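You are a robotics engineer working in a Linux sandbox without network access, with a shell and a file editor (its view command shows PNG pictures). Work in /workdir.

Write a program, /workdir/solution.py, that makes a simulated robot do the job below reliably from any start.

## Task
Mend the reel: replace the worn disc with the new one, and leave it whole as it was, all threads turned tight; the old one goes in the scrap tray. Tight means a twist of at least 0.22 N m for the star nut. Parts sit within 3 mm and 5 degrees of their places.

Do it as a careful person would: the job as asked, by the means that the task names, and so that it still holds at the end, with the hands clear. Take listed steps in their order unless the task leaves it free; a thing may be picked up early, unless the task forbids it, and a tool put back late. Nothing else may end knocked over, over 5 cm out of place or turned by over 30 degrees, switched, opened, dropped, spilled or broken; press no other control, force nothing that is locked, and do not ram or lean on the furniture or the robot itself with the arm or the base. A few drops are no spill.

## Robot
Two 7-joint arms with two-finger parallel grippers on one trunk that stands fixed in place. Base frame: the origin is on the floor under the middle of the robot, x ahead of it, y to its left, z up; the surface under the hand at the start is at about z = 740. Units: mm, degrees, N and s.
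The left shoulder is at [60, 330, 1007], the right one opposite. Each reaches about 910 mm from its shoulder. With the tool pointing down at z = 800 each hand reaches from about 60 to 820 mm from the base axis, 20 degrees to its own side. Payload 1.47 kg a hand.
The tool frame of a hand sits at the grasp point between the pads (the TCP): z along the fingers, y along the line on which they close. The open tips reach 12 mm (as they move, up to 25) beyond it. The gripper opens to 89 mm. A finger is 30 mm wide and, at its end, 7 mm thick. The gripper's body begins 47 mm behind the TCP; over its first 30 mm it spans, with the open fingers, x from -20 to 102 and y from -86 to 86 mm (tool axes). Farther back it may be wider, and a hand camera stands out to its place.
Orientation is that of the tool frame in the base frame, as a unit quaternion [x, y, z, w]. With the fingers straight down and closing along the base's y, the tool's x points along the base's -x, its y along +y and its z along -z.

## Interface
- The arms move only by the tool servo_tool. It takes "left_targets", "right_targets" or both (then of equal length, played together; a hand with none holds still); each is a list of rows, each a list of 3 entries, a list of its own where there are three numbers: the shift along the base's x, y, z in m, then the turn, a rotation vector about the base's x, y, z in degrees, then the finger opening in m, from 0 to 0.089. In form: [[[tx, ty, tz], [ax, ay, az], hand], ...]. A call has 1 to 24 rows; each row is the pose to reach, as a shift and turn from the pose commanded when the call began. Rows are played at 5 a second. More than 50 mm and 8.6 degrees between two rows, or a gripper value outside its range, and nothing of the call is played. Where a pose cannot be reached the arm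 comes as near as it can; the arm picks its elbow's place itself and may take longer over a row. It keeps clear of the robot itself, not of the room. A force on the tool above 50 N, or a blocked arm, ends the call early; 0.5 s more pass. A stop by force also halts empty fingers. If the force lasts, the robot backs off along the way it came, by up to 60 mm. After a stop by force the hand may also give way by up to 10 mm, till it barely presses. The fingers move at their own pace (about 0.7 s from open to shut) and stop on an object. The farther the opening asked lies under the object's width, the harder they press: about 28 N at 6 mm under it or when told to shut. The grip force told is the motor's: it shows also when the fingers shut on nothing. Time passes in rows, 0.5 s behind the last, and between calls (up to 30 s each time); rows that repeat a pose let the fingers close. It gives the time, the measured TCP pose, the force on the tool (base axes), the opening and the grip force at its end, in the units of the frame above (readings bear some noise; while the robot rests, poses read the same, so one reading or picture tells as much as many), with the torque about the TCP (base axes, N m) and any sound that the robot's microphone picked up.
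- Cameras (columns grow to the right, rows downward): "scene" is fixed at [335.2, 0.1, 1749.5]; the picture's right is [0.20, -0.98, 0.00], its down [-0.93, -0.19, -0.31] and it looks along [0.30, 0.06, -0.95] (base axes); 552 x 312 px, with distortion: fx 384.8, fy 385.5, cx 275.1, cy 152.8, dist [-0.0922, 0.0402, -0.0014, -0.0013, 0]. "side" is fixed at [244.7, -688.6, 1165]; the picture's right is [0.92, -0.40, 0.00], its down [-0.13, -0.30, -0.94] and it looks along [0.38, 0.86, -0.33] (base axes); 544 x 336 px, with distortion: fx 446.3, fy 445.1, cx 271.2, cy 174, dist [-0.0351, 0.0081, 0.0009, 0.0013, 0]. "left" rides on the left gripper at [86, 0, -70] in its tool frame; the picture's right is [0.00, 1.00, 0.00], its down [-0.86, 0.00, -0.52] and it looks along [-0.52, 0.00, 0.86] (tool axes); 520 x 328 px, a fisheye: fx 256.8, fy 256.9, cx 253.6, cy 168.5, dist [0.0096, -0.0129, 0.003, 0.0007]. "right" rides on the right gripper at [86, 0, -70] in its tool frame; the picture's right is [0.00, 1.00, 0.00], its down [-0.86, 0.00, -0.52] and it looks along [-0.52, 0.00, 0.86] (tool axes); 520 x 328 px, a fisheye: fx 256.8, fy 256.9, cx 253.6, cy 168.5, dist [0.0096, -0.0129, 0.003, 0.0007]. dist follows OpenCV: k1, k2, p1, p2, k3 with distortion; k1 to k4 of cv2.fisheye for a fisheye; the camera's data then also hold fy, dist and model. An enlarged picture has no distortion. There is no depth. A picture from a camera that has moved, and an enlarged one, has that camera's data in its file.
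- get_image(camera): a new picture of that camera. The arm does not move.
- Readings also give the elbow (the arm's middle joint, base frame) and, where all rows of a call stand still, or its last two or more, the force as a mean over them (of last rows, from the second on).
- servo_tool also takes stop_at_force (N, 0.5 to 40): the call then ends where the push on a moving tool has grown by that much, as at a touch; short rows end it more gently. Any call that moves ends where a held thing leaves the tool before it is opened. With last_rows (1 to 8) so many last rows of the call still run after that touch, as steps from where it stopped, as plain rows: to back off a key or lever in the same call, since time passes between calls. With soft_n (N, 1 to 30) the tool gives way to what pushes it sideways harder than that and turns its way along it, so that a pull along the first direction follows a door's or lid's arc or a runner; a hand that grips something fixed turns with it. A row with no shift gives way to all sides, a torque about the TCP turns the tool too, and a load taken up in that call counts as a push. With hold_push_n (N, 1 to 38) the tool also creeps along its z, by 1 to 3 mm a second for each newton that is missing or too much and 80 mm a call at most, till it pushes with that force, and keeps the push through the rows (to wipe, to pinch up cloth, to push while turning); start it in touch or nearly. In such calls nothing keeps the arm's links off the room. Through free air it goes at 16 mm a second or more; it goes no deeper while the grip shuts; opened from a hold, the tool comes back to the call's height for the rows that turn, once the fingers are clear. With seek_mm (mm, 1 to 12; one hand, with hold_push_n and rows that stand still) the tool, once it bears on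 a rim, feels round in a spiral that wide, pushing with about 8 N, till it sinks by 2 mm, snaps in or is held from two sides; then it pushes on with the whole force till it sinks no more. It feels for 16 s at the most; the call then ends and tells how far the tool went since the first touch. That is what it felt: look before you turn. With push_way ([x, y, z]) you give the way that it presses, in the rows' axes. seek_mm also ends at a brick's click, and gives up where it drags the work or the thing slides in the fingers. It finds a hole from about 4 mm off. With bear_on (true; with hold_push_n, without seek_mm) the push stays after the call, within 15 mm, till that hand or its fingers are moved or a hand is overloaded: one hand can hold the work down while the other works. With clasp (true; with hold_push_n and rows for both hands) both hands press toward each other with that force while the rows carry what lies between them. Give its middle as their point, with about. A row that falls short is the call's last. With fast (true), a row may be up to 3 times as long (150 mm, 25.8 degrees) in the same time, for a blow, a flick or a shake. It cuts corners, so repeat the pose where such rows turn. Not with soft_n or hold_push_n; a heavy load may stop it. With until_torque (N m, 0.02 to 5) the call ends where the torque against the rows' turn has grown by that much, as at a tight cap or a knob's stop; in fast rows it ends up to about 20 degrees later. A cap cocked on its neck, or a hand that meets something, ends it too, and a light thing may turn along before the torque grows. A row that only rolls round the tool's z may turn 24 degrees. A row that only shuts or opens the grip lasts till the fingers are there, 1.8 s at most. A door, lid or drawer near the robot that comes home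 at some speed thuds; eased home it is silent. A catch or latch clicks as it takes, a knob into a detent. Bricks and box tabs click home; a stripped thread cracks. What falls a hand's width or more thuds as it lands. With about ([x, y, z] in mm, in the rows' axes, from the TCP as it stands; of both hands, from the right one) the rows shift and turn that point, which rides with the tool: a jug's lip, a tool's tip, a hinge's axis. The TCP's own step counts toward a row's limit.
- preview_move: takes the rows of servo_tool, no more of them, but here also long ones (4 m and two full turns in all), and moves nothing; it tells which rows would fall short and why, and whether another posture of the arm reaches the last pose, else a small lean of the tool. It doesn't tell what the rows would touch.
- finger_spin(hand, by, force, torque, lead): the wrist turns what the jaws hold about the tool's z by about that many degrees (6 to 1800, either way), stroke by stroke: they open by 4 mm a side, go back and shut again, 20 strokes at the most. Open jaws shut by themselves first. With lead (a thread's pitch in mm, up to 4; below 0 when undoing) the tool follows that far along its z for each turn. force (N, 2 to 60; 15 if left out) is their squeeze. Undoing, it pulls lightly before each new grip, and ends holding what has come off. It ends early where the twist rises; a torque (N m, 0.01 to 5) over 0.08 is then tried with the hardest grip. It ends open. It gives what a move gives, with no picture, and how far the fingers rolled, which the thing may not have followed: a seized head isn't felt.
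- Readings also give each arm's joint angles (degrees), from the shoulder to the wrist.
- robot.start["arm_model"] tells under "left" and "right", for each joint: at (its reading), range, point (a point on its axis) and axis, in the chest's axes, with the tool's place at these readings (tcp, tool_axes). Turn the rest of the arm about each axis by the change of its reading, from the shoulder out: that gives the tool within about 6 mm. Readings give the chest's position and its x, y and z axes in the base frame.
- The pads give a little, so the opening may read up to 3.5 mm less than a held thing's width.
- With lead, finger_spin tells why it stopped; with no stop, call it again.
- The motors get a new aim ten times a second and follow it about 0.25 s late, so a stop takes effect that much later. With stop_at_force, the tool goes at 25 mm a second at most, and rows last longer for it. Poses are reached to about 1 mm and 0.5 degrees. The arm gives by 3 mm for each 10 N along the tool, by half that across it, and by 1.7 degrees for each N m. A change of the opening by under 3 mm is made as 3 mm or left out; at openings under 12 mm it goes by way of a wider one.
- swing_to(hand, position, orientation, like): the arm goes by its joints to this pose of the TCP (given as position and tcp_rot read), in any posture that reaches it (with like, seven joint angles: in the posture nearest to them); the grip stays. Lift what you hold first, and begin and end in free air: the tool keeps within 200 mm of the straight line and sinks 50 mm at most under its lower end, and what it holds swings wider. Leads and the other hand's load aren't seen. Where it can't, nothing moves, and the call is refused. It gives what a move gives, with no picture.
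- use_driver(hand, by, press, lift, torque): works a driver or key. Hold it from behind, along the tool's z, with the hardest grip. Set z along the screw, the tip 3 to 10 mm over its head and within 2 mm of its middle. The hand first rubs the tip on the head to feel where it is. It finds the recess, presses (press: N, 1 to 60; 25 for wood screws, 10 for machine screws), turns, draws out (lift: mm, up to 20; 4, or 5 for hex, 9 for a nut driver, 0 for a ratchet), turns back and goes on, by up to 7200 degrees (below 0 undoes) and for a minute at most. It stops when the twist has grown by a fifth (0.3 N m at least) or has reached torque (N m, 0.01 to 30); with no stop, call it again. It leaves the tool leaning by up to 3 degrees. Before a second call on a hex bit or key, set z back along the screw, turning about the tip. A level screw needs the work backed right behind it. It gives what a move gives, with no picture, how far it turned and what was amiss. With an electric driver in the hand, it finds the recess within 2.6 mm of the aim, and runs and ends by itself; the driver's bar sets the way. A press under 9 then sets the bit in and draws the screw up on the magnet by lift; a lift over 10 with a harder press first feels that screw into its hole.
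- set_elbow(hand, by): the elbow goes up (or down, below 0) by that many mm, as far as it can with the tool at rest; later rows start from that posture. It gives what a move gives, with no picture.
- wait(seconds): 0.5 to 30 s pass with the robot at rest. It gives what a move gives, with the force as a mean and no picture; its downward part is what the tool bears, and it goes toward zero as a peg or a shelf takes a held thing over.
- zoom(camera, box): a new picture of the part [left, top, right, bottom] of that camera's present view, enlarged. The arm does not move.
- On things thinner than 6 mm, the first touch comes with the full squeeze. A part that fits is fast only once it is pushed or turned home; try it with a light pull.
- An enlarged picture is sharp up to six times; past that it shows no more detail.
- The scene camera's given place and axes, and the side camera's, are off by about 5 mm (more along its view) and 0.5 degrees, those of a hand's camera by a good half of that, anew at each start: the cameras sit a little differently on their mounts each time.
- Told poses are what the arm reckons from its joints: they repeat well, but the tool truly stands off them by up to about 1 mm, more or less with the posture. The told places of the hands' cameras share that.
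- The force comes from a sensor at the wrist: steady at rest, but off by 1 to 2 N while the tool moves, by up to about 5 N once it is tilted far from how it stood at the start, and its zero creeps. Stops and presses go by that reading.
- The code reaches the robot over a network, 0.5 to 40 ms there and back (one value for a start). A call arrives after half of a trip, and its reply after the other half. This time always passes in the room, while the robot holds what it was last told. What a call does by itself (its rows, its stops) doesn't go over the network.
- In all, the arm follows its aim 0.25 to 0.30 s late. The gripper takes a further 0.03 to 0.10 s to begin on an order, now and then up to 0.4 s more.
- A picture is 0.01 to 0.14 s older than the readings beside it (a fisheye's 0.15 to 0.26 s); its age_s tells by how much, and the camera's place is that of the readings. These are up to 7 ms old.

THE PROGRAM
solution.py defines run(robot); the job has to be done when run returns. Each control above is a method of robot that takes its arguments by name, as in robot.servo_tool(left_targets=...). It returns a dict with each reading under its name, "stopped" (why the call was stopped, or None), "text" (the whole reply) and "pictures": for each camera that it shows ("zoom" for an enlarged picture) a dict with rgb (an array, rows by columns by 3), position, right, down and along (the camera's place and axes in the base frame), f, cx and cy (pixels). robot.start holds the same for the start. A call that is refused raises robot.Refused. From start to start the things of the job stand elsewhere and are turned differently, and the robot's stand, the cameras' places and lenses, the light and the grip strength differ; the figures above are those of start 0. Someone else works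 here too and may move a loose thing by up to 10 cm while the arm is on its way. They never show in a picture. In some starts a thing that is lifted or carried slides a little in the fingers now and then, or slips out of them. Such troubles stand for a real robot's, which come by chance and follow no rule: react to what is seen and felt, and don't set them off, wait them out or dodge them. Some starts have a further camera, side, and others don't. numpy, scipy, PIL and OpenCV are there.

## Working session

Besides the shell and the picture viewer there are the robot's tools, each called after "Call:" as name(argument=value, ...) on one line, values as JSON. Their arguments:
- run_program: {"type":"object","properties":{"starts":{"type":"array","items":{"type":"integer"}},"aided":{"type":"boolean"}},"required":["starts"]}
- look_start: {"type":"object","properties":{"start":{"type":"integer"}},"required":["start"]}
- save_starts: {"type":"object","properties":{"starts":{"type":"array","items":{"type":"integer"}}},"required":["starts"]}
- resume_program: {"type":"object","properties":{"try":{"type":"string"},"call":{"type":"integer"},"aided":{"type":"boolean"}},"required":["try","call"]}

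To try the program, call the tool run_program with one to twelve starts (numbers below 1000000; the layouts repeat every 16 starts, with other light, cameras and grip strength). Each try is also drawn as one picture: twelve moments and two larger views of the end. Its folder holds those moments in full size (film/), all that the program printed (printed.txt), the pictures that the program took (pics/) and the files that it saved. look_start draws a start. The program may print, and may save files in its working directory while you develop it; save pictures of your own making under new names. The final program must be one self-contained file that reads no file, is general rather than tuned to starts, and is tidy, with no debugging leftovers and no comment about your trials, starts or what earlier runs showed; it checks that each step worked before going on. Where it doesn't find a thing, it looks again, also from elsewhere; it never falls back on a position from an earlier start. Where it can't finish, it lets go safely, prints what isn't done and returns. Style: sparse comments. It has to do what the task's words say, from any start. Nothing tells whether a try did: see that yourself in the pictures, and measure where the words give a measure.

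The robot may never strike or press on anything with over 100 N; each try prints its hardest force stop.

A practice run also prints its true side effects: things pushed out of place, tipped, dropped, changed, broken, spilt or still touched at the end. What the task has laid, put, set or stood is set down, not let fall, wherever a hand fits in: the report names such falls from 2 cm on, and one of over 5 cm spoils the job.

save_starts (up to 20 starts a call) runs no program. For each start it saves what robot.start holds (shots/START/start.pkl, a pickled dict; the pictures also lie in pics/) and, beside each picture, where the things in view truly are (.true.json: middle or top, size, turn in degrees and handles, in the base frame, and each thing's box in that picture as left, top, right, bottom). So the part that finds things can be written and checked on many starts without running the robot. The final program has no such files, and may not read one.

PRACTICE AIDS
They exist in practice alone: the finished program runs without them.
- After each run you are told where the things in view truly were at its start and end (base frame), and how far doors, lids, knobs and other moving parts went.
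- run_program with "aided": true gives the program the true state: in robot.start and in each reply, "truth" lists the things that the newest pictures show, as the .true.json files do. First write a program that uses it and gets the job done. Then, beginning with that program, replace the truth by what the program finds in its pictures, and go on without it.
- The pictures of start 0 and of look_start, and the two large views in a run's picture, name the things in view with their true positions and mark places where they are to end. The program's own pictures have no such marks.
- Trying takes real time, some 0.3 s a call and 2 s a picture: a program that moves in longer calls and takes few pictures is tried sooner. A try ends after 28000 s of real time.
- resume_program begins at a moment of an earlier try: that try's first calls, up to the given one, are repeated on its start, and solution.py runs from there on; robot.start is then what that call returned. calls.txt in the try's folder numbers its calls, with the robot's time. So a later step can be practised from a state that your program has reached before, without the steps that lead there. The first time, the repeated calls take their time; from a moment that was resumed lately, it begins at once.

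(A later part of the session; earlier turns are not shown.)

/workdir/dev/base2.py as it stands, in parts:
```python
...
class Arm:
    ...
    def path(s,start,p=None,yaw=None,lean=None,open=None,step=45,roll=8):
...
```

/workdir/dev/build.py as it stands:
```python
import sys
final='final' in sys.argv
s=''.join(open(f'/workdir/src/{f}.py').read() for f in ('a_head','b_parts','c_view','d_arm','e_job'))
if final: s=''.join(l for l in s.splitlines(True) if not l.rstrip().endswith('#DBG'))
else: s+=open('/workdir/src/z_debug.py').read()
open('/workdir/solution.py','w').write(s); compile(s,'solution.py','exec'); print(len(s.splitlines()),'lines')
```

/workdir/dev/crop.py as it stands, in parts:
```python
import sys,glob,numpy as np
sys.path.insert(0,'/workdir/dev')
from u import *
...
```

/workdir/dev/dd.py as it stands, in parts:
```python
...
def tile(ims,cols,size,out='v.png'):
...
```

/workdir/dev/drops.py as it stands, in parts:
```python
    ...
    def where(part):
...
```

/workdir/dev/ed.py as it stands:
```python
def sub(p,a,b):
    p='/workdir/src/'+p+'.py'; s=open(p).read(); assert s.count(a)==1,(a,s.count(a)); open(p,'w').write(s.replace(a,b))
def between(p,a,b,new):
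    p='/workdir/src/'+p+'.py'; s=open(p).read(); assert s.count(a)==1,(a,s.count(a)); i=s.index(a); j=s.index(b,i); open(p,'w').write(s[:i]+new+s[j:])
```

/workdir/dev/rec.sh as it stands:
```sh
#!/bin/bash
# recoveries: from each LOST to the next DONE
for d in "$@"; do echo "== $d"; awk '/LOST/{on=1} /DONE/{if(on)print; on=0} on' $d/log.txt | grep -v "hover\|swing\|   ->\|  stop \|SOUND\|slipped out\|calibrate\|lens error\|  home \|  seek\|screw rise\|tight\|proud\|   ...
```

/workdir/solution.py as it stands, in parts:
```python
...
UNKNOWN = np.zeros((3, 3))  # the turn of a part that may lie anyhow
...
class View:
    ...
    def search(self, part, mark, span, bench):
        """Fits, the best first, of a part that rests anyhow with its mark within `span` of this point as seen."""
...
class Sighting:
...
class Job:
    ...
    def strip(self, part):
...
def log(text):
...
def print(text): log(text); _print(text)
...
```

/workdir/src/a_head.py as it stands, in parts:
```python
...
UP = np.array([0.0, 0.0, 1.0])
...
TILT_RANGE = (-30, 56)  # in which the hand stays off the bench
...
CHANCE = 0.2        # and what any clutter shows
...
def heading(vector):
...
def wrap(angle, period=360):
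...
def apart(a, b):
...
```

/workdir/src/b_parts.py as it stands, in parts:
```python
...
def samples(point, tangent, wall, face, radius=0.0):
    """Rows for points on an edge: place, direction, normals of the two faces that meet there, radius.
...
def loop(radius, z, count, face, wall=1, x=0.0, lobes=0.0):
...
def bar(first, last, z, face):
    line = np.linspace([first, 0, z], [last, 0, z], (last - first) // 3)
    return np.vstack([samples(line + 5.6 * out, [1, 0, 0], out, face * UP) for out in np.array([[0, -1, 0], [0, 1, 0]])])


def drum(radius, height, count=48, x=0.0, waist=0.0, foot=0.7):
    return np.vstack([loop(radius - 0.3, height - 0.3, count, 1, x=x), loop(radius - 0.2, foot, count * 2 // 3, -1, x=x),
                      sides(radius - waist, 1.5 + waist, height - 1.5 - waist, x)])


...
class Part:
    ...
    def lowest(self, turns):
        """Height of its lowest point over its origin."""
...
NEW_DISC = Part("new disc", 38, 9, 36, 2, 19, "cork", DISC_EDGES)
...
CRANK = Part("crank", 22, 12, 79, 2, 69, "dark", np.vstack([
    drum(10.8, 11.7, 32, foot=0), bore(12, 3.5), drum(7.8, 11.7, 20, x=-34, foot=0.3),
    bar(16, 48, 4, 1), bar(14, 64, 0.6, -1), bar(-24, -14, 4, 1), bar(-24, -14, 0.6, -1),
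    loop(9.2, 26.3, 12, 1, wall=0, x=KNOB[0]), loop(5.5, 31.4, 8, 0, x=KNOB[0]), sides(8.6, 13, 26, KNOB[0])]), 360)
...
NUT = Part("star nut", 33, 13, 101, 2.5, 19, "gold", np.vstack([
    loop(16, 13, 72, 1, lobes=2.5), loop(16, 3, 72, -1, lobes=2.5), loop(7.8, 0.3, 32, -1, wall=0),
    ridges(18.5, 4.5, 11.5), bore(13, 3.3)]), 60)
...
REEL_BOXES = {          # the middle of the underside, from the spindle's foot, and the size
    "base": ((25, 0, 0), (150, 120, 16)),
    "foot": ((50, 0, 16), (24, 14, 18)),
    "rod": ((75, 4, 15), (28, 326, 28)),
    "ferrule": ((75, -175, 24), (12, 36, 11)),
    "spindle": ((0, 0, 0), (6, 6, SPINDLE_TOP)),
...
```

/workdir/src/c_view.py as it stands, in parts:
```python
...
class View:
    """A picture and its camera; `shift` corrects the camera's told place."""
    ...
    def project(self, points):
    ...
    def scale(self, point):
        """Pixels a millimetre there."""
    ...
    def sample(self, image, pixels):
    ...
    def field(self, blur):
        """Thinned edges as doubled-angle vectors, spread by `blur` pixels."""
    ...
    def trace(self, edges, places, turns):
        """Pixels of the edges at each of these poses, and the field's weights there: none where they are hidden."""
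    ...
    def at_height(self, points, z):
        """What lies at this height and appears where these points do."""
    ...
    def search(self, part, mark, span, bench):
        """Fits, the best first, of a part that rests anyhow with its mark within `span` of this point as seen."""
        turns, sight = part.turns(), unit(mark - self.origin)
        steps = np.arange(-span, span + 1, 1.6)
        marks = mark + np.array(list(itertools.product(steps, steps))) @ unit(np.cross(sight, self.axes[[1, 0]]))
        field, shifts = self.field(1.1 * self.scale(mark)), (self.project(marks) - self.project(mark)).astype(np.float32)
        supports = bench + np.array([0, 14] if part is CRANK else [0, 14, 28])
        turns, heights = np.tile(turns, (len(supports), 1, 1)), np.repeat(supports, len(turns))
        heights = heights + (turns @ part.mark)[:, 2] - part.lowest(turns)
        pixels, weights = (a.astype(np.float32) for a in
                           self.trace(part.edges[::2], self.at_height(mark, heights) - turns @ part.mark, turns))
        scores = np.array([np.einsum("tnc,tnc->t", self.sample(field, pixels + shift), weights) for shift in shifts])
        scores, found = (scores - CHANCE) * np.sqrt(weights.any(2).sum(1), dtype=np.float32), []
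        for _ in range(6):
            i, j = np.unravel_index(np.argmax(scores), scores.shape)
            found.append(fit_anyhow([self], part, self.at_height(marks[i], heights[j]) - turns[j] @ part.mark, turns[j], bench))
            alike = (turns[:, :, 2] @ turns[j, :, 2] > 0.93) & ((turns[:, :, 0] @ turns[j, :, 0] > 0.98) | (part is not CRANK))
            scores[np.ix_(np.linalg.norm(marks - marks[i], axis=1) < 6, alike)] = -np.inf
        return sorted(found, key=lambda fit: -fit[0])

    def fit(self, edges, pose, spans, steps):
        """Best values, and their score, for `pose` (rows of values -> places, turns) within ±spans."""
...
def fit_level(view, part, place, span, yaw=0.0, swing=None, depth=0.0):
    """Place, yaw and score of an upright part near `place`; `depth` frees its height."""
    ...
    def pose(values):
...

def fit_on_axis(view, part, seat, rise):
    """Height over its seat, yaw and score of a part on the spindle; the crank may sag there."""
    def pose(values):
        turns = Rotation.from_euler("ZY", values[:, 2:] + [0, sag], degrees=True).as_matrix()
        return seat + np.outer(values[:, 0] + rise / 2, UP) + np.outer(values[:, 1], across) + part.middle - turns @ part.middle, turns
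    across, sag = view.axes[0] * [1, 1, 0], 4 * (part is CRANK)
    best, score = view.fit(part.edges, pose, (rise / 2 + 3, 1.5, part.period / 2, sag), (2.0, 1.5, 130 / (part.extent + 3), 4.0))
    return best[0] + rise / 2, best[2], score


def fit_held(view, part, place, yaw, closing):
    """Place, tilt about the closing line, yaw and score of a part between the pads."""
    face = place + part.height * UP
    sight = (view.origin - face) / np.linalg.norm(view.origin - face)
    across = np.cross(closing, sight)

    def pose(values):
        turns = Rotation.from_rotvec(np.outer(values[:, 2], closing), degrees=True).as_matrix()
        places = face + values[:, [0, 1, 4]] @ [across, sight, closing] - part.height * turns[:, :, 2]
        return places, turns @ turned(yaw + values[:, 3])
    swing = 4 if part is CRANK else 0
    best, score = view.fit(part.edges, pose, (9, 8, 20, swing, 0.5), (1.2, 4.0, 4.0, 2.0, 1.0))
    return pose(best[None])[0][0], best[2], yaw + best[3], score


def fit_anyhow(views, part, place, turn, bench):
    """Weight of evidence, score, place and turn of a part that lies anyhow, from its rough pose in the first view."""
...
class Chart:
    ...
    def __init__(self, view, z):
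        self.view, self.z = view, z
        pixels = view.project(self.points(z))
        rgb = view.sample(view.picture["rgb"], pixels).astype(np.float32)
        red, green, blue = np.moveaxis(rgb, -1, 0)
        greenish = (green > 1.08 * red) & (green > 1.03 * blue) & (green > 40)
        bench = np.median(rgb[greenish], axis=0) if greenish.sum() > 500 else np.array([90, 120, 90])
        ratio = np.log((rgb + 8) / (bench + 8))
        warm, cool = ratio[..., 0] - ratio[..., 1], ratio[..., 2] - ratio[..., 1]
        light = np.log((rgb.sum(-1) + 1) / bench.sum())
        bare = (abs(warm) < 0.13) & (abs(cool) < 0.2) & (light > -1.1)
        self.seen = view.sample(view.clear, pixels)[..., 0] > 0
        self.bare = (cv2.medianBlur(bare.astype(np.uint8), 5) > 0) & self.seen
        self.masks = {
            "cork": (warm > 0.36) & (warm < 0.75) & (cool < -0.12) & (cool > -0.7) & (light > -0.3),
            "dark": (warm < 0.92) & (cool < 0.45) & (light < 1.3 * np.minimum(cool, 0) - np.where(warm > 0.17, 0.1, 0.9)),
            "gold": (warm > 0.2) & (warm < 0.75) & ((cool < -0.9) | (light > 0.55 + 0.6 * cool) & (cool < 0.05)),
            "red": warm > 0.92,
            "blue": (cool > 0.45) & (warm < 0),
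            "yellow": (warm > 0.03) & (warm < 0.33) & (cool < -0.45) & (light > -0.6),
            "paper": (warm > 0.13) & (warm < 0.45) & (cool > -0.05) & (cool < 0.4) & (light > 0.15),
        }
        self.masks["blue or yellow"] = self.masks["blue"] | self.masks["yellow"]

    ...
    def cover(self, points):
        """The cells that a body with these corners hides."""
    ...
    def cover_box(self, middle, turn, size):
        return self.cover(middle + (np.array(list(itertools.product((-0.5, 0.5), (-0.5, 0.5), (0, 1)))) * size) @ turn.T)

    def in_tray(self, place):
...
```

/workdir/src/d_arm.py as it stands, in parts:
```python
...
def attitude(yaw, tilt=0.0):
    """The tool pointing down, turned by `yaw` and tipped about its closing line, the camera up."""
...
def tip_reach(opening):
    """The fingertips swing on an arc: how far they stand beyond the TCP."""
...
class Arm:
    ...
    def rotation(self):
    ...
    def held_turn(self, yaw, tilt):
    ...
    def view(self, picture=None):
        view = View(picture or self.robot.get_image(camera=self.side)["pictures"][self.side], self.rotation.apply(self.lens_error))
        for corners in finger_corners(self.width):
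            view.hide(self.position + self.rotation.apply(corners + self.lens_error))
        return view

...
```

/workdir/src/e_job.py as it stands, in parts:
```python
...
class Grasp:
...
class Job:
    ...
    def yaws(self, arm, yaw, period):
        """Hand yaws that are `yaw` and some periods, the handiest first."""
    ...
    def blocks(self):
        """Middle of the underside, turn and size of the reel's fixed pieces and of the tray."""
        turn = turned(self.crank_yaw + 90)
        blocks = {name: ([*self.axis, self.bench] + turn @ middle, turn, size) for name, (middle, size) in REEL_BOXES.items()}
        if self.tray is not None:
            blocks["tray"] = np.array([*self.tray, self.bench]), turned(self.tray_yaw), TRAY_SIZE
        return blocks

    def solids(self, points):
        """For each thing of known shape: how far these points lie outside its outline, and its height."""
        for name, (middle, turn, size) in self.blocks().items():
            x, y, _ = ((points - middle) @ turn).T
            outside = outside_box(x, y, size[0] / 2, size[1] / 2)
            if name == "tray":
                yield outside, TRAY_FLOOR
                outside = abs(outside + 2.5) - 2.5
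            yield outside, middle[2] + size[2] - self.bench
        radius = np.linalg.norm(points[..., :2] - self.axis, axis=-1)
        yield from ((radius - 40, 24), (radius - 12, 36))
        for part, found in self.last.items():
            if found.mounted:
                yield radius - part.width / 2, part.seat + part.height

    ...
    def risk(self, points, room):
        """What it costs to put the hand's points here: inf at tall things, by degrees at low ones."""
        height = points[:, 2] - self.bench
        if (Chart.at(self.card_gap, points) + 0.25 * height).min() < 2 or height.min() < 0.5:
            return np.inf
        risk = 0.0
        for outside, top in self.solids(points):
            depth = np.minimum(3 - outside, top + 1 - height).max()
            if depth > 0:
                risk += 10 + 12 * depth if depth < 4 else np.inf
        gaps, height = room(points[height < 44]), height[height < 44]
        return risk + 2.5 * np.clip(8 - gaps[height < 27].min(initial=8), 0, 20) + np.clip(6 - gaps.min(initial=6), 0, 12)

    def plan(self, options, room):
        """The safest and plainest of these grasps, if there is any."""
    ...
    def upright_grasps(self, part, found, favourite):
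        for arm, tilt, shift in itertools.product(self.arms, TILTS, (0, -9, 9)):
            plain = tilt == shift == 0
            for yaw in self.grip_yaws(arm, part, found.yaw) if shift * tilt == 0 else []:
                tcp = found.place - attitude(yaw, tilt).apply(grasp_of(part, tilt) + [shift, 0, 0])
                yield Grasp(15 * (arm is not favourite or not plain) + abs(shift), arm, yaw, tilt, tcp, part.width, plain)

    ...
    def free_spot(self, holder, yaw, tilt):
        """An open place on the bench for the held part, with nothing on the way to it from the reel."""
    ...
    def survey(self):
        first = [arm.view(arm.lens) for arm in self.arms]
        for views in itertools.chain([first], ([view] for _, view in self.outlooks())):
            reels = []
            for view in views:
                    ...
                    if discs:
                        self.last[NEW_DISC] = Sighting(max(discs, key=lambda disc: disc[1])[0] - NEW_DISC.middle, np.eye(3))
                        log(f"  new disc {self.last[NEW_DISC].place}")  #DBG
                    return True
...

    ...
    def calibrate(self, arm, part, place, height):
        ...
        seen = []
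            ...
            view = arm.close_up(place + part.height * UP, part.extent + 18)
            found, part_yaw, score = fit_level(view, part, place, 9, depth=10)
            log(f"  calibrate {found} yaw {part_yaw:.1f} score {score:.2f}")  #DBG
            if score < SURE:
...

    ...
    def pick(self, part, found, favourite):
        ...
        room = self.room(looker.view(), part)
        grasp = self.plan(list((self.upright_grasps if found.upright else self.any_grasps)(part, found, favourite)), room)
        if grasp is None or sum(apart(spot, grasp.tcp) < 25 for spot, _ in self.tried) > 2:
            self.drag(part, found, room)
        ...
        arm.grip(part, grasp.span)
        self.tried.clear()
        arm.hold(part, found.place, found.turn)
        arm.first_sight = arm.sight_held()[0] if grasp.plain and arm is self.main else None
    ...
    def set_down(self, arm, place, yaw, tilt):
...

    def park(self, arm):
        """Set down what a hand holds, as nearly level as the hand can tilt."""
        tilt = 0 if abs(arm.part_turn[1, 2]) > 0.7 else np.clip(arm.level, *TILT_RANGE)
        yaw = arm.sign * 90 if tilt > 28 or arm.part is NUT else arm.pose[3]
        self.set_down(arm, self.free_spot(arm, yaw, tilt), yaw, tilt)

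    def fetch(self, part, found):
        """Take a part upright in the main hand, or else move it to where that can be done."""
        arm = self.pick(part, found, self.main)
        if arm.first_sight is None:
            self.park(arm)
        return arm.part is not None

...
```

View /workdir/v.png

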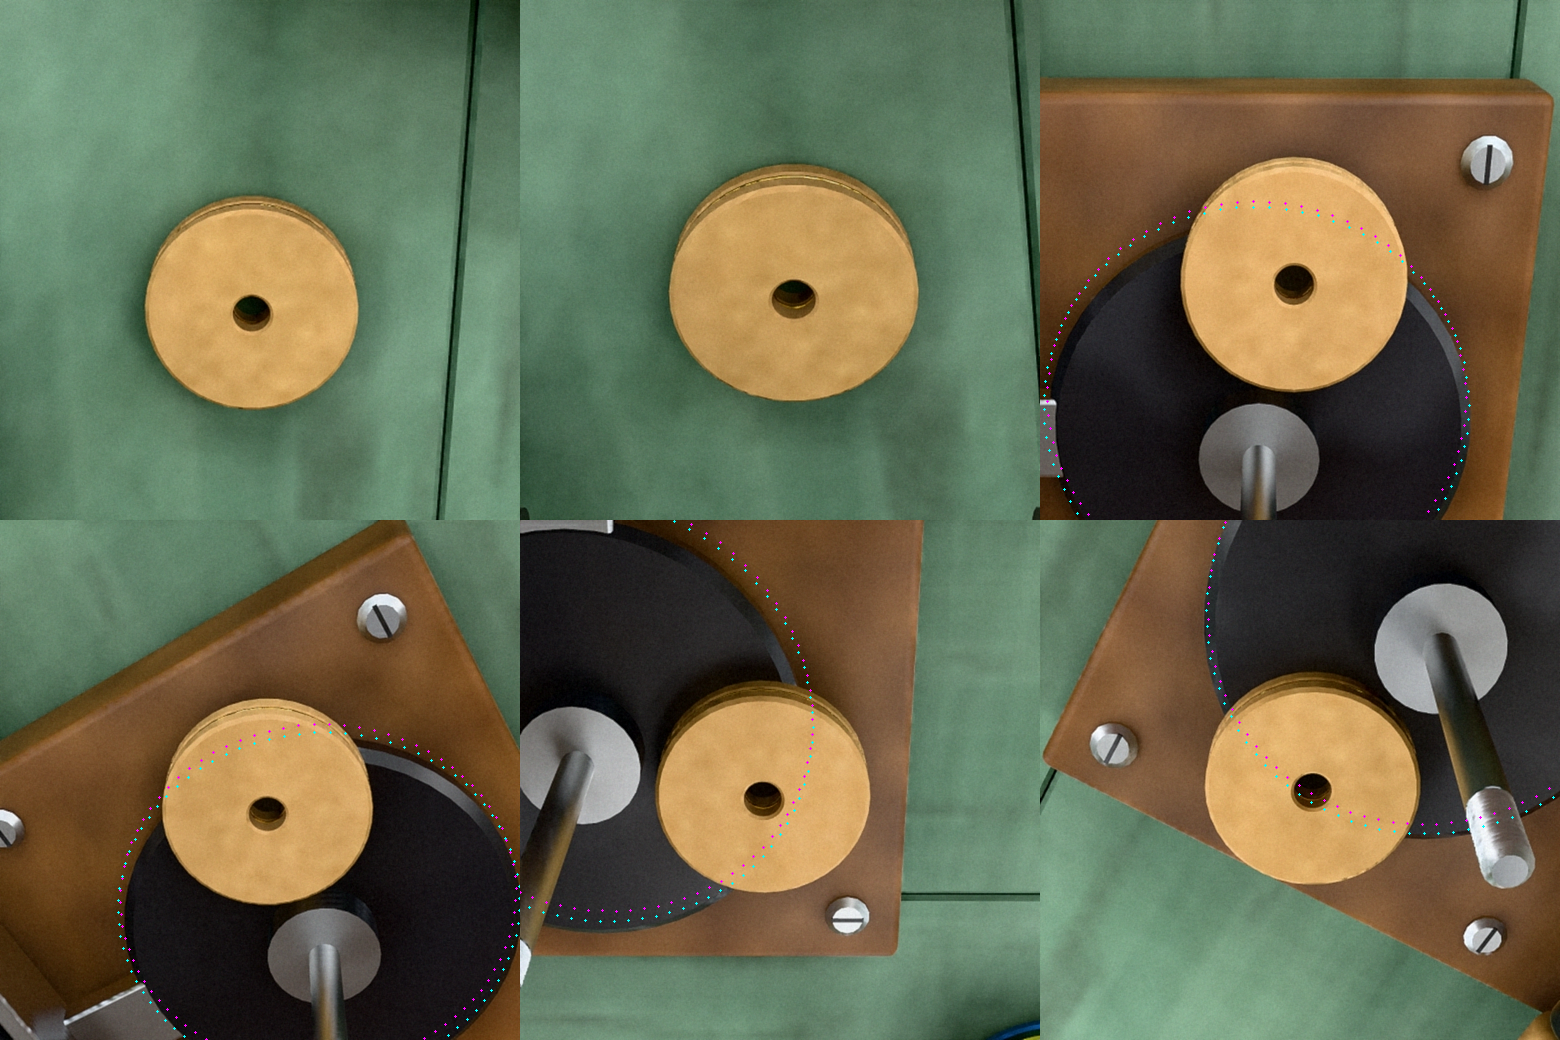

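```bash
cd /workdir; cat > /tmp/e.py <<'EOF'
import sys; sys.path.insert(0,'/workdir/dev')
from ed import *
sub('e_job',"((radius - 40, 24), (radius - 12, 36))","((radius - 40, 28), (radius - 12, 36))")
sub('e_job',"for spot, _ in self.tried) > 2:","for spot, _ in self.tried) > 1:")
between('e_job',"    def park(self, arm):","    def fetch(",'''    def park(self, arm):
        """Set down what a hand holds, as nearly level as the hand can tilt, or else facing so that it can be righted."""
        by_faces = abs(arm.part_turn[1, 2]) > 0.7
        tilt = 0 if by_faces else np.clip(arm.level, *TILT_RANGE)
        if by_faces or arm.level < tilt - 25:
            yaw = min(self.yaws(arm, 0, 10),
                      key=lambda yaw: abs(wrap(heading(-arm.held_turn(yaw, tilt)[:, 2]) - 100 * arm.sign)))
        else:
            yaw = arm.sign * 90 if tilt > 28 or arm.part is NUT else arm.pose[3]
        self.set_down(arm, self.free_spot(arm, yaw, tilt), yaw, tilt)

''')
EOF
python3 /tmp/e.py; dev/rec.sh runs/021_start43 runs/021_start44 | grep -v "held" | cut -c1-130 | head -90
```

```text
== runs/021_start43
 207.9 LOST worn disc [688.8 154.3 857.8] w 25.9
 211.3 mounted? worn disc +3.8 yaw 0.0 score 0.60 T[690, 151] z776 y-89 t0
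 219.4 grip worn disc [689.4 155.1 803.2] w 38.1 f 28.2 F [-0.1 0. 0. ]
 221.2 plan cost 26.0 (26.0) left yaw 90 tilt 26 span 38.1 tcp [610.6 -78.4 773.1]
 223.1 INJECT worn disc row 0 of 2
 225.3 LOST worn disc [610.5 -50. 841.6] w 25.9
 229.0 anyhow? worn disc [610. -52. 743.3] -> [610.1 -54.4 745.3] bore [3.7 -5. 99.8] score 0.88 T[611, -55] z744 y-89 t0
 230.7 level? worn disc [610.3 -53.7 742.8] -> [609.9 -53.3 742.8] yaw 0.0 score 0.78 T[611, -55] z744 y-89 t0
 230.7 plan cost 37.4 (1.0) right yaw -60 tilt 0 span 38 tcp [609.9 -53.3 768.9]
 250.8 level? worn disc [609.9 -53.3 742.8] -> [610.5 -54.9 742.8] yaw 0.0 score 0.77 T[611, -55] z744 y-89 t0
 255.2 Trying again: the fingers met something beside the worn disc
 267.8 level? worn disc [609.9 -53.3 742.8] -> [610.6 -53.3 742.8] yaw 0.0 score 0.77 T[612, -54] z744 y-89 t0
 267.8 plan cost 55.9 (44.3) left yaw 80 tilt 0 span 38 tcp [609.1 -62.2 768.9]
 270.7 level? worn disc [610.6 -53.3 742.8] -> [612.1 -53.5 742.8] yaw 0.0 score 0.77 T[612, -54] z744 y-89 t0
 276.0 grip worn disc [608.5 -62.8 768.5] w 37.3 f 28.0 F [-0.2 0. 0.9]
 286.7 set down worn disc at [613.7 -76.9 742.8] yaw 100 tilt 0 level 0 gap -0.6
 290.8 level? worn disc [613.7 -76.9 742.8] -> [613.3 -76.4 742.8] yaw 20.0 score 0.77 T[614, -78] z744 y-67 t0
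 290.8 DONE put the worn disc in the scrap tray
 402.1 LOST crank [497.6 69.4 839.4] w 10.0
 405.1 anyhow? crank [540. 22. 750.8] -> [497.5 69.4 753.2] bore [-51.6 -83.9 -17. ] score 0.47 T[503, 49] z738 y-30 t90
 418.5 all round crank [496.6 69.5 750.2] bore [-50.4 -86.2 5.7] yaw -30 score 0.52 T[503, 49] z738 y-30 t90
 418.5 plan cost 57.3 (11.3) left yaw 60 tilt -8 span 18 tcp [535.1 14.7 769. ]
 448.9 grip crank [535. 15. 768.8] w 18.1 f 28.3 F [0.1 0. 0.3]
 461.9 set down crank at [490. 70. 738.8] yaw 90 tilt 56 level 79 gap 2.0
 468.0 anyhow? crank [490. 74. 750.8] -> [470.4 133.8 757. ] bore [99.8 -0.3 -7. ] score 0.40 T[507, 72] z739 y-7 t1
 482.0 all round crank [469.6 136.5 747.7] bore [98.8 -0.5 15.6] yaw -91 score 0.29 T[507, 72] z739 y-7 t1
 504.3 anyhow? crank [554. 68. 750.8] -> [492.5 77.4 735.9] bore [-0. -0.3 100. ] score 0.58 T[507, 72] z739 y-7 t1
 517.7 all round crank [491.6 74. 740.8] bore [1.5 2.2 100. ] yaw -7 score 0.66 T[507, 72] z739 y-7 t1
 517.7 plan cost 49.8 (2.8) left yaw 173 tilt 0 span 22 tcp [491.7 74.1 765.8]
 536.2 level? crank [491.7 74.1 738.8] -> [491.9 74.3 738.8] yaw -6.8 score 0.52 T[507, 72] z739 y-7 t1
 541.7 grip crank [491.9 74.6 765.8] w 21.9 f 28.1 F [-0.1 -0.1 0.4]
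 554.0 mounted? crank +3.0 yaw -90.5 score 0.43 T[690, 136] z815 y-91 t4
 554.0 DONE put on the crank
== runs/021_start44
 107.3 LOST star nut [564.1 71.4 883.6] w 20.9
 113.8 anyhow? star nut [482. 44. 745.6] -> [492.4 53.5 775.1] bore [60.6 -51.8 -60.3] score 0.26 T[426, 222] z740 y-101 t0
 117.3 mounted? star nut +1.4 yaw 14.2 score 0.14 T[426, 222] z740 y-101 t0
 117.3 anyhow? star nut [486. 38. 745.6] -> [504.4 28.6 753.4] bore [-17. 96.4 20.6] score 0.30 T[426, 222] z740 y-101 t0
 125.3 mounted? star nut +-5.1 yaw -26.6 score 0.15 T[426, 222] z740 y-101 t0
 128.8 anyhow? star nut [422. 224. 745.6] -> [421.1 223.2 737.8] bore [0.2 0.9 100. ] score 0.83 T[426, 222] z740 y-101 t0
 142.5 all round star nut [424.7 222.2 740.7] bore [0.5 0.2 100. ] yaw 79 score 0.89 T[426, 222] z740 y-101 t0
 142.5 DONE take off the star nut
 187.8 LOST crank [554.1 225.9 843.3] w 10.1
 190.7 anyhow? crank [640. 222. 751.1] -> [625.7 283.6 748.2] bore [-84.3 -53.1 8.6] score 0.40 T[621, 263] z738 y-58 t90
 204.2 all round crank [625.8 283.2 750.6] bore [-84.7 -53.2 0.4] yaw -58 score 0.50 T[621, 263] z738 y-58 t90
 204.2 plan cost 124.3 (71.3) left yaw 122 tilt 0 span 12 tcp [620.7 280. 770.5]
 229.8 grip crank [620.4 280.3 770.4] w 12.0 f 27.7 F [-0.6 -0.8 0.5]
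 239.9 set down crank at [554. 226. 739.1] yaw 122 tilt 0 level 0 gap 0.1
 244.4 anyhow? crank [578. 166. 751.1] -> [558.6 228. 748.9] bore [-84.5 -53.1 -6.3] score 0.52 T[554, 207] z738 y-58 t90
 257.6 all round crank [558.8 227.8 750.7] bore [-84.5 -53.4 2.6] yaw -58 score 0.50 T[554, 207] z738 y-58 t90
 257.6 plan cost 102.2 (50.2) left yaw 212 tilt 28 span 18 tcp [561.2 157.3 768.9]
 281.2 grip crank [561.2 157.7 769. ] w 18.0 f 27.9 F [0. -1. 1.6]
 290.8 LOST crank [589.8 175.8 803.2] w 5.5
 298.9 anyhow? crank [616. 194. 751.1] -> [583. 248.8 748.7] bore [96.7 25.4 1.4] score 0.47 T[602, 240] z738 y-74 t90
 312.2 all round crank [583.1 250.1 750. ] bore [95.8 26.8 10.4] yaw -74 score 0.52 T[602, 240] z738 y-74 t90
 312.2 plan cost 76.5 (76.5) left yaw 106 tilt 0 span 12 tcp [588.9 251.7 770.5]
 340.4 grip crank [588.7 252. 770.4] w 12.0 f 28.1 F [0. -0.6 0.5]
 350.5 set down crank at [554. 226. 739.1] yaw 106 tilt 0 level -0 gap 0.2
 354.4 anyhow? crank [586. 170. 751.1] -> [549.3 223.8 750. ] bore [95.9 27. 8.6] score 0.53 T[568, 214] z738 y-74 t90
 367.4 all round crank [548.8 223.4 750.4] bore [96.3 27.1 -0.1] yaw -74 score 0.53 T[568, 214] z738 y-74 t90
 367.4 plan cost 42.4 (15.4) left yaw 196 tilt -8 span 18 tcp [592.1 172.2 768.3]
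 391.1 grip crank [592.2 172.6 768.7] w 18.0 f 27.1 F [0.5 -0.6 0.3]
 395.5 LOST crank [584.9 191.4 888.8] w 5.3
 400.2 anyhow? crank [464. 210. 751.1] -> [524.4 205.5 748.4] bore [-39.7 -90.8 -13.7] score 0.46 T[507, 195] z738 y155 t90
 414.4 all round crank [525.3 203.3 750.8] bore [-41.6 -90.8 4.8] yaw 156 score 0.54 T[507, 195] z738 y155 t90
 414.4 plan cost 73.5 (11.5) left yaw 66 tilt -8 span 18 tcp [458.3 203.3 768.9]
 444.8 grip crank [458.4 203.6 769.1] w 18.0 f 27.4 F [-0.3 0. 1. ]
 446.4 INJECT crank row 1 of 4
 448.7 LOST crank [454.6 194.9 873.7] w 5.5
 452.2 anyhow? crank [462. 200. 751.1] -> [524.8 194.4 747.2] bore [-42.6 -89.7 12.1] score 0.43 T[506, 185] z738 y154 t90
 468.2 all round crank [524.1 192.8 750.9] bore [-42. -90.6 4.7] yaw 155 score 0.55 T[506, 185] z738 y154 t90
 468.2 plan cost 22.8 (16.8) left yaw 65 tilt -8 span 18 tcp [456.9 192.7 771.2]
 497.5 grip crank [456.8 192.4 771.9] w 18.0 f 28.2 F [-0.2 -0.4 1.1]
 510.4 set down crank at [554. 226. 739.1] yaw 90 tilt 56 level 79 gap 2.7
 516.5 anyhow? crank [490. 224. 751.1] -> [552.2 230.7 736.8] bore [-1.6 -1.1 100. ] score 0.55 T[539, 227] z739 y-175 t1
 529.5 all round crank [552.7 228.3 740.1] bore [-2.6 0.9 100. ] yaw -174 score 0.69 T[539, 227] z739 y-175 t1
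 529.5 DONE take off the crank
```

```bash
cd /workdir; grep -h "INJECT\|LOST" runs/021_start44/log.txt; awk '$1+0>=280 && $1+0<=291' runs/021_start44/log.txt | cut -c1-200;  awk '$1+0>=391 && $1+0<=396' runs/021_start44/log.txt | cut -c1-200; for d in runs/021*; do echo $d $(grep -c INJECT $d/log.txt) $(grep -c LOST $d/log.txt); done
```

```text
 104.3 c57 p5 INJECT star nut row 4 of 14
 107.3 c58 p5     LOST star nut [564.1  71.4 883.6] w 20.9
 185.6 c101 p20 INJECT crank row 0 of 2
 187.8 c102 p20     LOST crank [554.1 225.9 843.3] w 10.1
 290.8 c144 p32     LOST crank [589.8 175.8 803.2] w 5.5
 395.5 c186 p44     LOST crank [584.9 191.4 888.8] w 5.3
 446.4 c204 p50 INJECT crank row 1 of 4
 448.7 c205 p50     LOST crank [454.6 194.9 873.7] w 5.5
 281.2 c139 p32   grip crank [561.2 157.7 769. ] w 18.0 f 27.9 F [ 0.  -1.   1.6]
 286.9 c142 p32       hover left [613.7 191.6 902.9 212.2 -30. ] j [ 2.1 44.4  6.5 64.1 14.6 95.  38. ]
 290.8 c144 p32     stop [589.8 175.8 803.2] F [ 0.6 -0.6  0.3]  the held thing left the tool; the commanded pose is now the
 290.8 c144 p32     LOST crank [589.8 175.8 803.2] w 5.5
 290.8 c144 p32 Trying again: the crank slipped out of the fingers
 391.1 c183 p44   grip crank [592.2 172.6 768.7] w 18.0 f 27.1 F [ 0.5 -0.6  0.3]
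 395.5 c186 p44     SOUND heard: thud
 395.5 c186 p44     stop [584.9 191.4 888.8] F [ 0.3 -0.6  0.4]  the held thing left the tool; the commanded pose is now the
 395.5 c186 p44     LOST crank [584.9 191.4 888.8] w 5.3
 395.5 c186 p44 Trying again: the crank slipped out of the fingers
runs/021_start42 3 4
runs/021_start43 3 3
runs/021_start44 3 5
runs/021_start45 3 3
runs/021_start46 3 4
runs/021_start47 2 3
runs/021_start48 3 3
runs/021_start49 3 3
runs/021_start50 3 3
runs/021_start51 3 3
runs/021_start52 3 4
runs/021_start53 3 5
```

```bash
cd /workdir; cat runs/0{17,18,19,20,21}_*/printed.txt | grep -h "Trying again\|Giving\|Not done" | sed -E 's/^ *[0-9.]+ c[0-9]+ p[0-9]+ //; s/(star nut|worn disc|new disc|spool|crank|collar)/X/' | cut -c1-110 | sort | uniq -c | sort -rn; grep -h "SOUND" runs/0{19,20,21}_*/log.txt | sed -E 's/.*SOUND//' | sort | uniq -c; grep -h "tight\|proud" runs/021*/log.txt | cut -c15-150; python3 -m pyflakes --version
```

```text
     85 Trying again: the X slipped out of the fingers
     13 Trying again: the fingers met something beside the X
     10 Trying again: drag test
      9 Trying again: the X has been moved
      9 Trying again: something lies where the X was to go
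      8 Trying again: the fingers did not close on the X
      5 Trying again: the X has shifted in the fingers
      3 Trying again: the right arm does not reach
      3 Trying again: no hand could get at the X where it lay
      1 Trying again: the X met something early, or hangs lower than it did
      1 Trying again: lost sight of the scrap tray
      1 Not done: put the X in the scrap tray; put on the new disc; put on the spool; put on the crank; put on the col
      1 Not done: put on the X; put on the crank; put on the collar; screw on the star nut and tighten it
      6  heard: thud
2   tight [ 0  0  8 10 13 14 16 24 24 24 36 43 44] w 32.8 33.2
2   proud -0.10
2 DONE screw on the star nut and tighten it
8   tight [ 0  0 17 22 23 28 28 34 38 48] w 35.1 35.1
8   proud -0.10
8 DONE screw on the star nut and tighten it
6   tight [ 0  0 17 16 18 18 22 26 39 43] w 32.4 32.9
6   proud -0.10
6 DONE screw on the star nut and tighten it
5   tight [ 0  0  8 10 11 14 17 20 27 34 24 41 48] w 32.8 33.1
5   proud 0.10
5 DONE screw on the star nut and tighten it
3   tight [ 0  0 10  8 13 14 19 23 21 30 25 43 41] w 32.8 33.3
3   proud 0.00
3 DONE screw on the star nut and tighten it
6   tight [ 0  0  8 11 10 16 17 21 19 32 33 40 46] w 32.8 33.2
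6   proud -0.30
6 DONE screw on the star nut and tighten it
1   tight [ 0  0 11  7  9 17 14 23 18 26 38 43 23 53] w 32.8 32.8
1   proud -0.30
1 DONE screw on the star nut and tighten it
0   tight [ 0  0 10 15 12 17 23 20 20 34 33 40 45] w 32.8 32.8
0   proud 0.00
0 DONE screw on the star nut and tighten it
8   tight [ 0  0  9  9 12 15 16 25 19 21 26 38 45] w 33.2 33.2
8   proud 0.10
8 DONE screw on the star nut and tighten it
9   tight [ 0  0  8 11 16 17 24 25 31 34 42 45] w 33.2 33.2
9   proud -0.20
9 DONE screw on the star nut and tighten it
10   tight [ 0  0  9 11 14 16 17 18 28 28 22 41 47] w 32.8 32.8
10   proud 0.30
10 DONE screw on the star nut and tighten it
5   tight [ 0  0  9 14 15 14 14 28 27 28 43 39] w 33.2 33.2
5   proud 0.10
5 DONE screw on the star nut and tighten it
python3.13: No module named pyflakes
```

```bash
cd /workdir; grep -l "does not reach" runs/0{17,18,19,20,21}_*/printed.txt; cat > /tmp/e.py <<'EOF'
import sys; sys.path.insert(0,'/workdir/dev')
from ed import *
between('e_job',"            except Hopeless as trouble:","        return False\n\n    def free_hands",'''            except (Missed, self.robot.Refused) as trouble:
                print(f"Trying again: {trouble}")
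                if isinstance(trouble, Slipped):
                    self.fallen.add(trouble.part)
                    self.last[trouble.part] = Sighting(trouble.place, UNKNOWN)
            except Exception as trouble:
                import traceback; log(traceback.format_exc())  #DBG
                print(f"Giving up: {trouble}")
                break
''')
EOF
python3 /tmp/e.py; python3 dev/build.py final; cat > dev/lint.py <<'EOF'
import ast,re,collections
s=open('/workdir/solution.py').read(); t=ast.parse(s)
names=collections.Counter(re.findall(r'[A-Za-z_]\w*',s))
for n in ast.walk(t):
    if isinstance(n,(ast.FunctionDef,ast.ClassDef)) and names[n.name]<2 and not n.name.startswith('__'): print('unused def',n.name)
    if isinstance(n,ast.Attribute) and isinstance(n.ctx,ast.Store) and names[n.attr]<2: print('unused attr',n.attr)
    if isinstance(n,ast.FunctionDef):
        loads={m.id for m in ast.walk(n) if isinstance(m,ast.Name) and isinstance(m.ctx,ast.Load)}
        stores={m.id for m in ast.walk(n) if isinstance(m,ast.Name) and isinstance(m.ctx,ast.Store)}|{a.arg for a in n.args.args}
        for x in stores-loads-{'_','self','cls'}: print('unused local',n.name,x)
for n in t.body:
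    if isinstance(n,ast.Assign):
        for m in ast.walk(n.targets[0]):
            if isinstance(m,ast.Name) and names[m.id]<2: print('unused const',m.id)
for i,l in enumerate(s.splitlines(),1):
    if len(l)>120: print(i,len(l),l.strip()[:70])
print([w for w in ('log','truth','Spy','DBG','open') if re.search(r'(?<![.\w])'+w+r'\b\(',s)])
EOF
python3 dev/lint.py
```

```text
runs/019_start31/printed.txt
1457 lines
unused def run
unused local calibrate part_yaw
85 121 return np.vstack([samples(line + 5.6 * out, [1, 0, 0], out, face * UP)
89 121 return np.vstack([loop(radius - 0.3, height - 0.3, count, 1, x=x), loo
263 121 field, shifts = self.field(1.1 * self.scale(mark)), (self.project(mark
273 128 found.append(fit_anyhow([self], part, self.at_height(marks[i], heights
274 127 alike = (turns[:, :, 2] @ turns[j, :, 2] > 0.93) & ((turns[:, :, 0] @ 
320 135 return seat + np.outer(values[:, 0] + rise / 2, UP) + np.outer(values[
322 129 best, score = view.fit(part.edges, pose, (rise / 2 + 3, 1.5, part.peri
391 122 "dark": (warm < 0.92) & (cool < 0.45) & (light < 1.3 * np.minimum(cool
460 121 return self.cover(middle + (np.array(list(itertools.product((-0.5, 0.5
697 131 view = View(picture or self.robot.get_image(camera=self.side)["picture
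862 126 blocks = {name: ([*self.axis, self.bench] + turn @ middle, turn, size)
907 122 return risk + 2.5 * np.clip(8 - gaps[height < 27].min(initial=8), 0, 2
930 122 yield Grasp(15 * (arm is not favourite or not plain) + abs(shift), arm
1001 124 self.last[NEW_DISC] = Sighting(max(discs, key=lambda disc: disc[1])[0]
1167 122 grasp = self.plan(list((self.upright_grasps if found.upright else self
1196 128 options = [Grasp(apart(point, middle), arm, yaw, tilt, point - attitud
1197 131 for arm in self.arms for yaw in self.yaws(arm, 0, 30) for tilt in (0, 
1229 121 """Set down what a hand holds, as nearly level as the hand can tilt, o
[]
```

```bash
cd /workdir; cp -r src /tmp/src_before_tidy; cat > /tmp/e.py <<'EOF'
import sys; sys.path.insert(0,'/workdir/dev')
from ed import *
sub('b_parts','''    return np.vstack([samples(line + 5.6 * out, [1, 0, 0], out, face * UP) for out in np.array([[0, -1, 0], [0, 1, 0]])])
''','''    return np.vstack([samples(line + 5.6 * out, [1, 0, 0], out, face * UP)
                      for out in np.array([[0, -1, 0], [0, 1, 0]])])
''')
sub('b_parts','''    return np.vstack([loop(radius - 0.3, height - 0.3, count, 1, x=x), loop(radius - 0.2, foot, count * 2 // 3, -1, x=x),
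''','''    return np.vstack([loop(radius - 0.3, height - 0.3, count, 1, x=x),
                      loop(radius - 0.2, foot, count * 2 // 3, -1, x=x),
''')
between('c_view',"        field, shifts = self.field(1.1","        return sorted(found",'''        field = self.field(1.1 * self.scale(mark))
        shifts = (self.project(marks) - self.project(mark)).astype(np.float32)
        supports = bench + np.array([0, 14] if part is CRANK else [0, 14, 28])
        turns, heights = np.tile(turns, (len(supports), 1, 1)), np.repeat(supports, len(turns))
        heights = heights + (turns @ part.mark)[:, 2] - part.lowest(turns)
        pixels, weights = (a.astype(np.float32) for a in
                           self.trace(part.edges[::2], self.at_height(mark, heights) - turns @ part.mark, turns))
        scores = np.array([np.einsum("tnc,tnc->t", self.sample(field, pixels + shift), weights) for shift in shifts])
        scores = (scores - CHANCE) * np.sqrt(weights.any(2).sum(1), dtype=np.float32)
        found = []
        for _ in range(6):
            i, j = np.unravel_index(np.argmax(scores), scores.shape)
            place = self.at_height(marks[i], heights[j]) - turns[j] @ part.mark
            found.append(fit_anyhow([self], part, place, turns[j], bench))
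            alike = turns[:, :, 2] @ turns[j, :, 2] > 0.93
            if part is CRANK:
                alike &= turns[:, :, 0] @ turns[j, :, 0] > 0.98
            scores[np.ix_(np.linalg.norm(marks - marks[i], axis=1) < 6, alike)] = -np.inf
''')
between('c_view',"def fit_on_axis(","def fit_held(",'''def fit_on_axis(view, part, seat, rise):
    """Height over its seat, yaw and score of a part on the spindle; the crank may sag there."""
    across, sag = view.axes[0] * [1, 1, 0], 4 * (part is CRANK)

    def pose(values):
        turns = Rotation.from_euler("ZY", values[:, 2:] + [0, sag], degrees=True).as_matrix()
        middles = seat + part.middle + np.outer(values[:, 0] + rise / 2, UP) + np.outer(values[:, 1], across)
        return middles - turns @ part.middle, turns
    best, score = view.fit(part.edges, pose, (rise / 2 + 3, 1.5, part.period / 2, sag),
                           (2.0, 1.5, 130 / (part.extent + 3), 4.0))
    return best[0] + rise / 2, best[2], score


''')
sub('c_view','''        self.masks = {
''','''        dark = light < 1.3 * np.minimum(cool, 0) - np.where(warm > 0.17, 0.1, 0.9)
        self.masks = {
''')
sub('c_view','''"dark": (warm < 0.92) & (cool < 0.45) & (light < 1.3 * np.minimum(cool, 0) - np.where(warm > 0.17, 0.1, 0.9)),''','''"dark": (warm < 0.92) & (cool < 0.45) & dark,''')
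sub('c_view','''        return self.cover(middle + (np.array(list(itertools.product((-0.5, 0.5), (-0.5, 0.5), (0, 1)))) * size) @ turn.T)
''','''        corners = np.array(list(itertools.product((-0.5, 0.5), (-0.5, 0.5), (0, 1)))) * size
        return self.cover(middle + corners @ turn.T)
''')
sub('d_arm','''        view = View(picture or self.robot.get_image(camera=self.side)["pictures"][self.side], self.rotation.apply(self.lens_error))
''','''        picture = picture or self.robot.get_image(camera=self.side)["pictures"][self.side]
        view = View(picture, self.rotation.apply(self.lens_error))
''')
sub('e_job','''        blocks = {name: ([*self.axis, self.bench] + turn @ middle, turn, size) for name, (middle, size) in REEL_BOXES.items()}
''','''        blocks = {name: ([*self.axis, self.bench] + turn @ middle, turn, size)
                  for name, (middle, size) in REEL_BOXES.items()}
''')
sub('e_job','''        return risk + 2.5 * np.clip(8 - gaps[height < 27].min(initial=8), 0, 20) + np.clip(6 - gaps.min(initial=6), 0, 12)
''','''        risk += 2.5 * np.clip(8 - gaps[height < 27].min(initial=8), 0, 20)
        return risk + np.clip(6 - gaps.min(initial=6), 0, 12)
''')
sub('e_job','''            plain = tilt == shift == 0
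''','''            plain = tilt == shift == 0
            cost = 15 * (arm is not favourite or not plain) + abs(shift)
''')
sub('e_job','''yield Grasp(15 * (arm is not favourite or not plain) + abs(shift), arm,''','''yield Grasp(cost, arm,''')
sub('e_job','''                        self.last[NEW_DISC] = Sighting(max(discs, key=lambda disc: disc[1])[0] - NEW_DISC.middle, np.eye(3))
''','''                        mark, _ = max(discs, key=lambda disc: disc[1])
                        self.last[NEW_DISC] = Sighting(mark - NEW_DISC.middle, np.eye(3))
''')
sub('e_job','''        grasp = self.plan(list((self.upright_grasps if found.upright else self.any_grasps)(part, found, favourite)), room)
''','''        grasps = self.upright_grasps if found.upright else self.any_grasps
        grasp = self.plan(list(grasps(part, found, favourite)), room)
''')
between('e_job',"        options = [Grasp(apart(point, middle)","        self.tried.clear()\n        press",'''        options = []
        for arm, tilt, point in itertools.product(self.arms, (0, -18, 18), [*top, top.mean(0)]):
            for yaw in self.yaws(arm, 0, 30):
                tcp = point + 4 * UP - attitude(yaw, tilt).apply(tip_reach(0) * UP)
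                options.append(Grasp(apart(point, middle), arm, yaw, tilt, tcp, 0))
''')
sub('e_job','''        """Set down what a hand holds, as nearly level as the hand can tilt, or else facing so that it can be righted."""''','''        """Set down what a hand holds, as level as the hand can tilt, or else facing so that it can be righted."""''')
sub('e_job','''found, part_yaw, score = fit_level(view, part, place, 9, depth=10)
            log(f"  calibrate {found} yaw {part_yaw:.1f} score''','''found, _, score = fit_level(view, part, place, 9, depth=10)
            log(f"  calibrate {found} score''')
EOF
python3 /tmp/e.py; python3 dev/build.py final; python3 dev/lint.py; python3 dev/t15.py 2>&1 | tail -8;  python3 dev/t11.py 2>&1 | tail -30 | cut -c1-170
```

```text
1478 lines
unused def run
[]
runs/015_start9/d_spoo_60.pkl spool 39 [-22.5   18.55  35.73]
  plan cost 10.4 (10.4) left yaw 60 tilt 0 span 0 tcp [565.02  68.77 845.05]
   press left 60 0 [-24.47  18.1  105.7 ]
   0.1s
runs/015_start9/d_worn_60.pkl worn disc 17 [27.71 35.5  25.41]
  plan cost 13.5 (13.5) left yaw 90 tilt 0 span 0 tcp [608.17  77.77 805.26]
   press left 90 0 [18.67 27.1  65.92]
   0.1s
5_start10/d_sta t 90 [-264.77   11.08   15.54]   l yaw  258 tilt  -8 span 37 cost  17 risk   0 lvl   83 | l yaw  258 tilt  -8 span 37 cost  22 risk   2 lvl   83 0.1s
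5_start10/d_wor t  0 [-29.17   9.74  28.  ]      l yaw  140 tilt   0 span 38 cost   2 risk   0 lvl    0 | l yaw  140 tilt   0 span 38 cost   2 risk   0 lvl    0 0.1s
5_start12/d_col t 90 [-70.82  30.91   9.36]      l yaw  174 tilt  13 span 22 cost  66 risk  76 lvl  101 | l yaw  174 tilt  13 span 22 cost  66 risk  76 lvl  101 0.6s
5_start12/d_cra t 90 [-17.16 -85.23  21.51]      l yaw  110 tilt   0 span 12 cost  71 risk  54 lvl    0 | l yaw  199 tilt  23 span 18 cost  66 risk  62 lvl  -66 0.5s
5_start12/d_spo t 40 [-9.66 26.13 36.67]         l yaw  107 tilt   0 span 54 cost   1 risk   0 lvl  -39 | l yaw  107 tilt   0 span 54 cost   1 risk   0 lvl  -39 0.1s
5_start13/d_col t180 [-66.    63.34   0.  ]      l yaw  300 tilt   0 span 22 cost  31 risk   0 lvl    0 | l yaw  180 tilt   0 span 22 cost  27 risk  36 lvl    0 0.6s
5_start13/d_sta t180 [-167.51   49.78   12.83]   l yaw  116 tilt -28 span 37 cost 109 risk   0 lvl  152 | l yaw   56 tilt -28 span 37 cost 109 risk   0 lvl  152 0.1s
5_start2/d_cran t 90 [-149.93  103.51    9.7 ]   l yaw  198 tilt  -8 span 18 cost  15 risk   0 lvl   78 | l yaw  198 tilt  -8 span 18 cost  15 risk   4 lvl   78 0.1s
5_start2/d_star t180 [-133.3   -64.7    11.91]   l yaw  128 tilt -28 span 37 cost 109 risk   2 lvl  152 | l yaw   68 tilt -28 span 37 cost 109 risk   0 lvl  152 0.1s
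5_start3/d_coll t 90 [-74.87  14.78   9.74]      l yaw  190 tilt  13 span 10 cost  97 risk   5 lvl   13 | l yaw  280 tilt  -8 span 22 cost  20 risk  97 lvl   81 0.5s
5_start3/d_cran t 90 [-32.71 102.5    9.68]      l yaw  138 tilt  23 span 18 cost  46 risk   0 lvl  -62 | l yaw  138 tilt  23 span 18 cost  46 risk   0 lvl  -62 0.1s
5_start3/d_worn t180 [-77.18 -36.21   0.  ]      r yaw -150 tilt   0 span 38 cost  26 risk  21 lvl    0 | l yaw  180 tilt   0 span 38 cost   3 risk  50 lvl    0 0.9s
5_start4/d_coll t180 [-62.58  28.2    0.  ]      NONE | NONE 0.8s
5_start4/d_cran t  1 [   6.21 -103.47    0.  ]   l yaw  102 tilt   0 span 22 cost   0 risk  37 lvl    0 | l yaw  102 tilt   0 span 22 cost   0 risk  17 lvl    0 0.1s
5_start4/d_spoo t 37 [-9.46 31.19 34.85]         l yaw  106 tilt   0 span 54 cost   6 risk   0 lvl  -33 | l yaw  106 tilt   0 span 54 cost   6 risk   0 lvl  -33 0.1s
5_start5/d_coll t  0 [-75.08  53.25   0.  ]      r yaw -170 tilt   0 span 22 cost  27 risk  16 lvl    0 | r yaw -170 tilt   0 span 22 cost  27 risk  19 lvl    0 0.8s
5_start5/d_cran t 90 [-38.24  78.64   9.46]      l yaw  147 tilt  13 span 18 cost  65 risk   0 lvl  -76 | l yaw  147 tilt  13 span 18 cost  65 risk   8 lvl  -76 0.1s
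5_start5/d_worn t180 [-86.91   6.92   0.  ]      l yaw  150 tilt   0 span 38 cost   2 risk  62 lvl    0 | l yaw  150 tilt   0 span 38 cost   2 risk  62 lvl    0 1.0s
5_start6/d_cran t 13 [ -14.19 -113.33    6.83]   l yaw  122 tilt   0 span 22 cost  13 risk   0 lvl   11 | l yaw  214 tilt   0 span 18 cost  15 risk   2 lvl   -7 0.1s
5_start7/d_cran t 90 [-81.43 -25.49   9.97]      l yaw  102 tilt   0 span 12 cost  82 risk  64 lvl    0 | l yaw  102 tilt   0 span 12 cost  82 risk  68 lvl    0 0.5s
5_start7/d_spoo t 90 [-209.54  198.43   28.61]   l yaw   84 tilt  -8 span 54 cost   9 risk   0 lvl   81 | l yaw   84 tilt  -8 span 54 cost   9 risk  46 lvl   81 0.2s
5_start7/d_star t 90 [-153.29   -7.72   15.84]   l yaw  129 tilt -13 span 37 cost  17 risk   0 lvl   80 | l yaw  129 tilt -13 span 37 cost  17 risk   0 lvl   80 0.1s
5_start7/d_worn t 23 [-3.66 38.65 27.02]         l yaw  103 tilt   0 span 38 cost  10 risk  25 lvl  -21 | l yaw  103 tilt   0 span 38 cost  10 risk  21 lvl  -21 0.2s
5_start8/d_cran t 90 [-11.38 -72.34  21.92]      l yaw  221 tilt  23 span 18 cost  63 risk   0 lvl  -63 | l yaw  221 tilt  23 span 18 cost  63 risk   0 lvl  -63 0.1s
5_start8/d_spoo t  0 [-78.41  38.6    0.  ]      l yaw  170 tilt   0 span 54 cost  27 risk   0 lvl    0 | r yaw -160 tilt   0 span 54 cost  26 risk  11 lvl    0 0.5s
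5_start8/d_star t180 [-239.2    39.93   13.93]   l yaw  249 tilt -28 span 37 cost 108 risk   0 lvl  153 | l yaw   69 tilt -28 span 37 cost 104 risk   2 lvl  151 0.1s
5_start8/d_worn t180 [ 6.24 82.14  0.  ]         l yaw   90 tilt   0 span 38 cost   0 risk  62 lvl    0 | l yaw   90 tilt   0 span 38 cost   0 risk  62 lvl    0 0.8s
5_start9/d_cran t113 [-89.61 -30.96  13.71]      l yaw  161 tilt -18 span 18 cost  55 risk  62 lvl   94 | l yaw  161 tilt -18 span 18 cost  55 risk  62 lvl   94 0.2s
5_start9/d_spoo t 39 [-22.5   18.55  35.73]      l yaw  136 tilt   0 span 54 cost   7 risk   0 lvl  -38 | l yaw  136 tilt   0 span 54 cost   7 risk   0 lvl  -38 0.1s
5_start9/d_worn t 17 [27.71 35.5  25.41]         l yaw  233 tilt -18 span 38 cost  33 risk 126 lvl   -3 | l yaw  233 tilt -18 span 38 cost  33 risk 111 lvl   -3 0.2s
```

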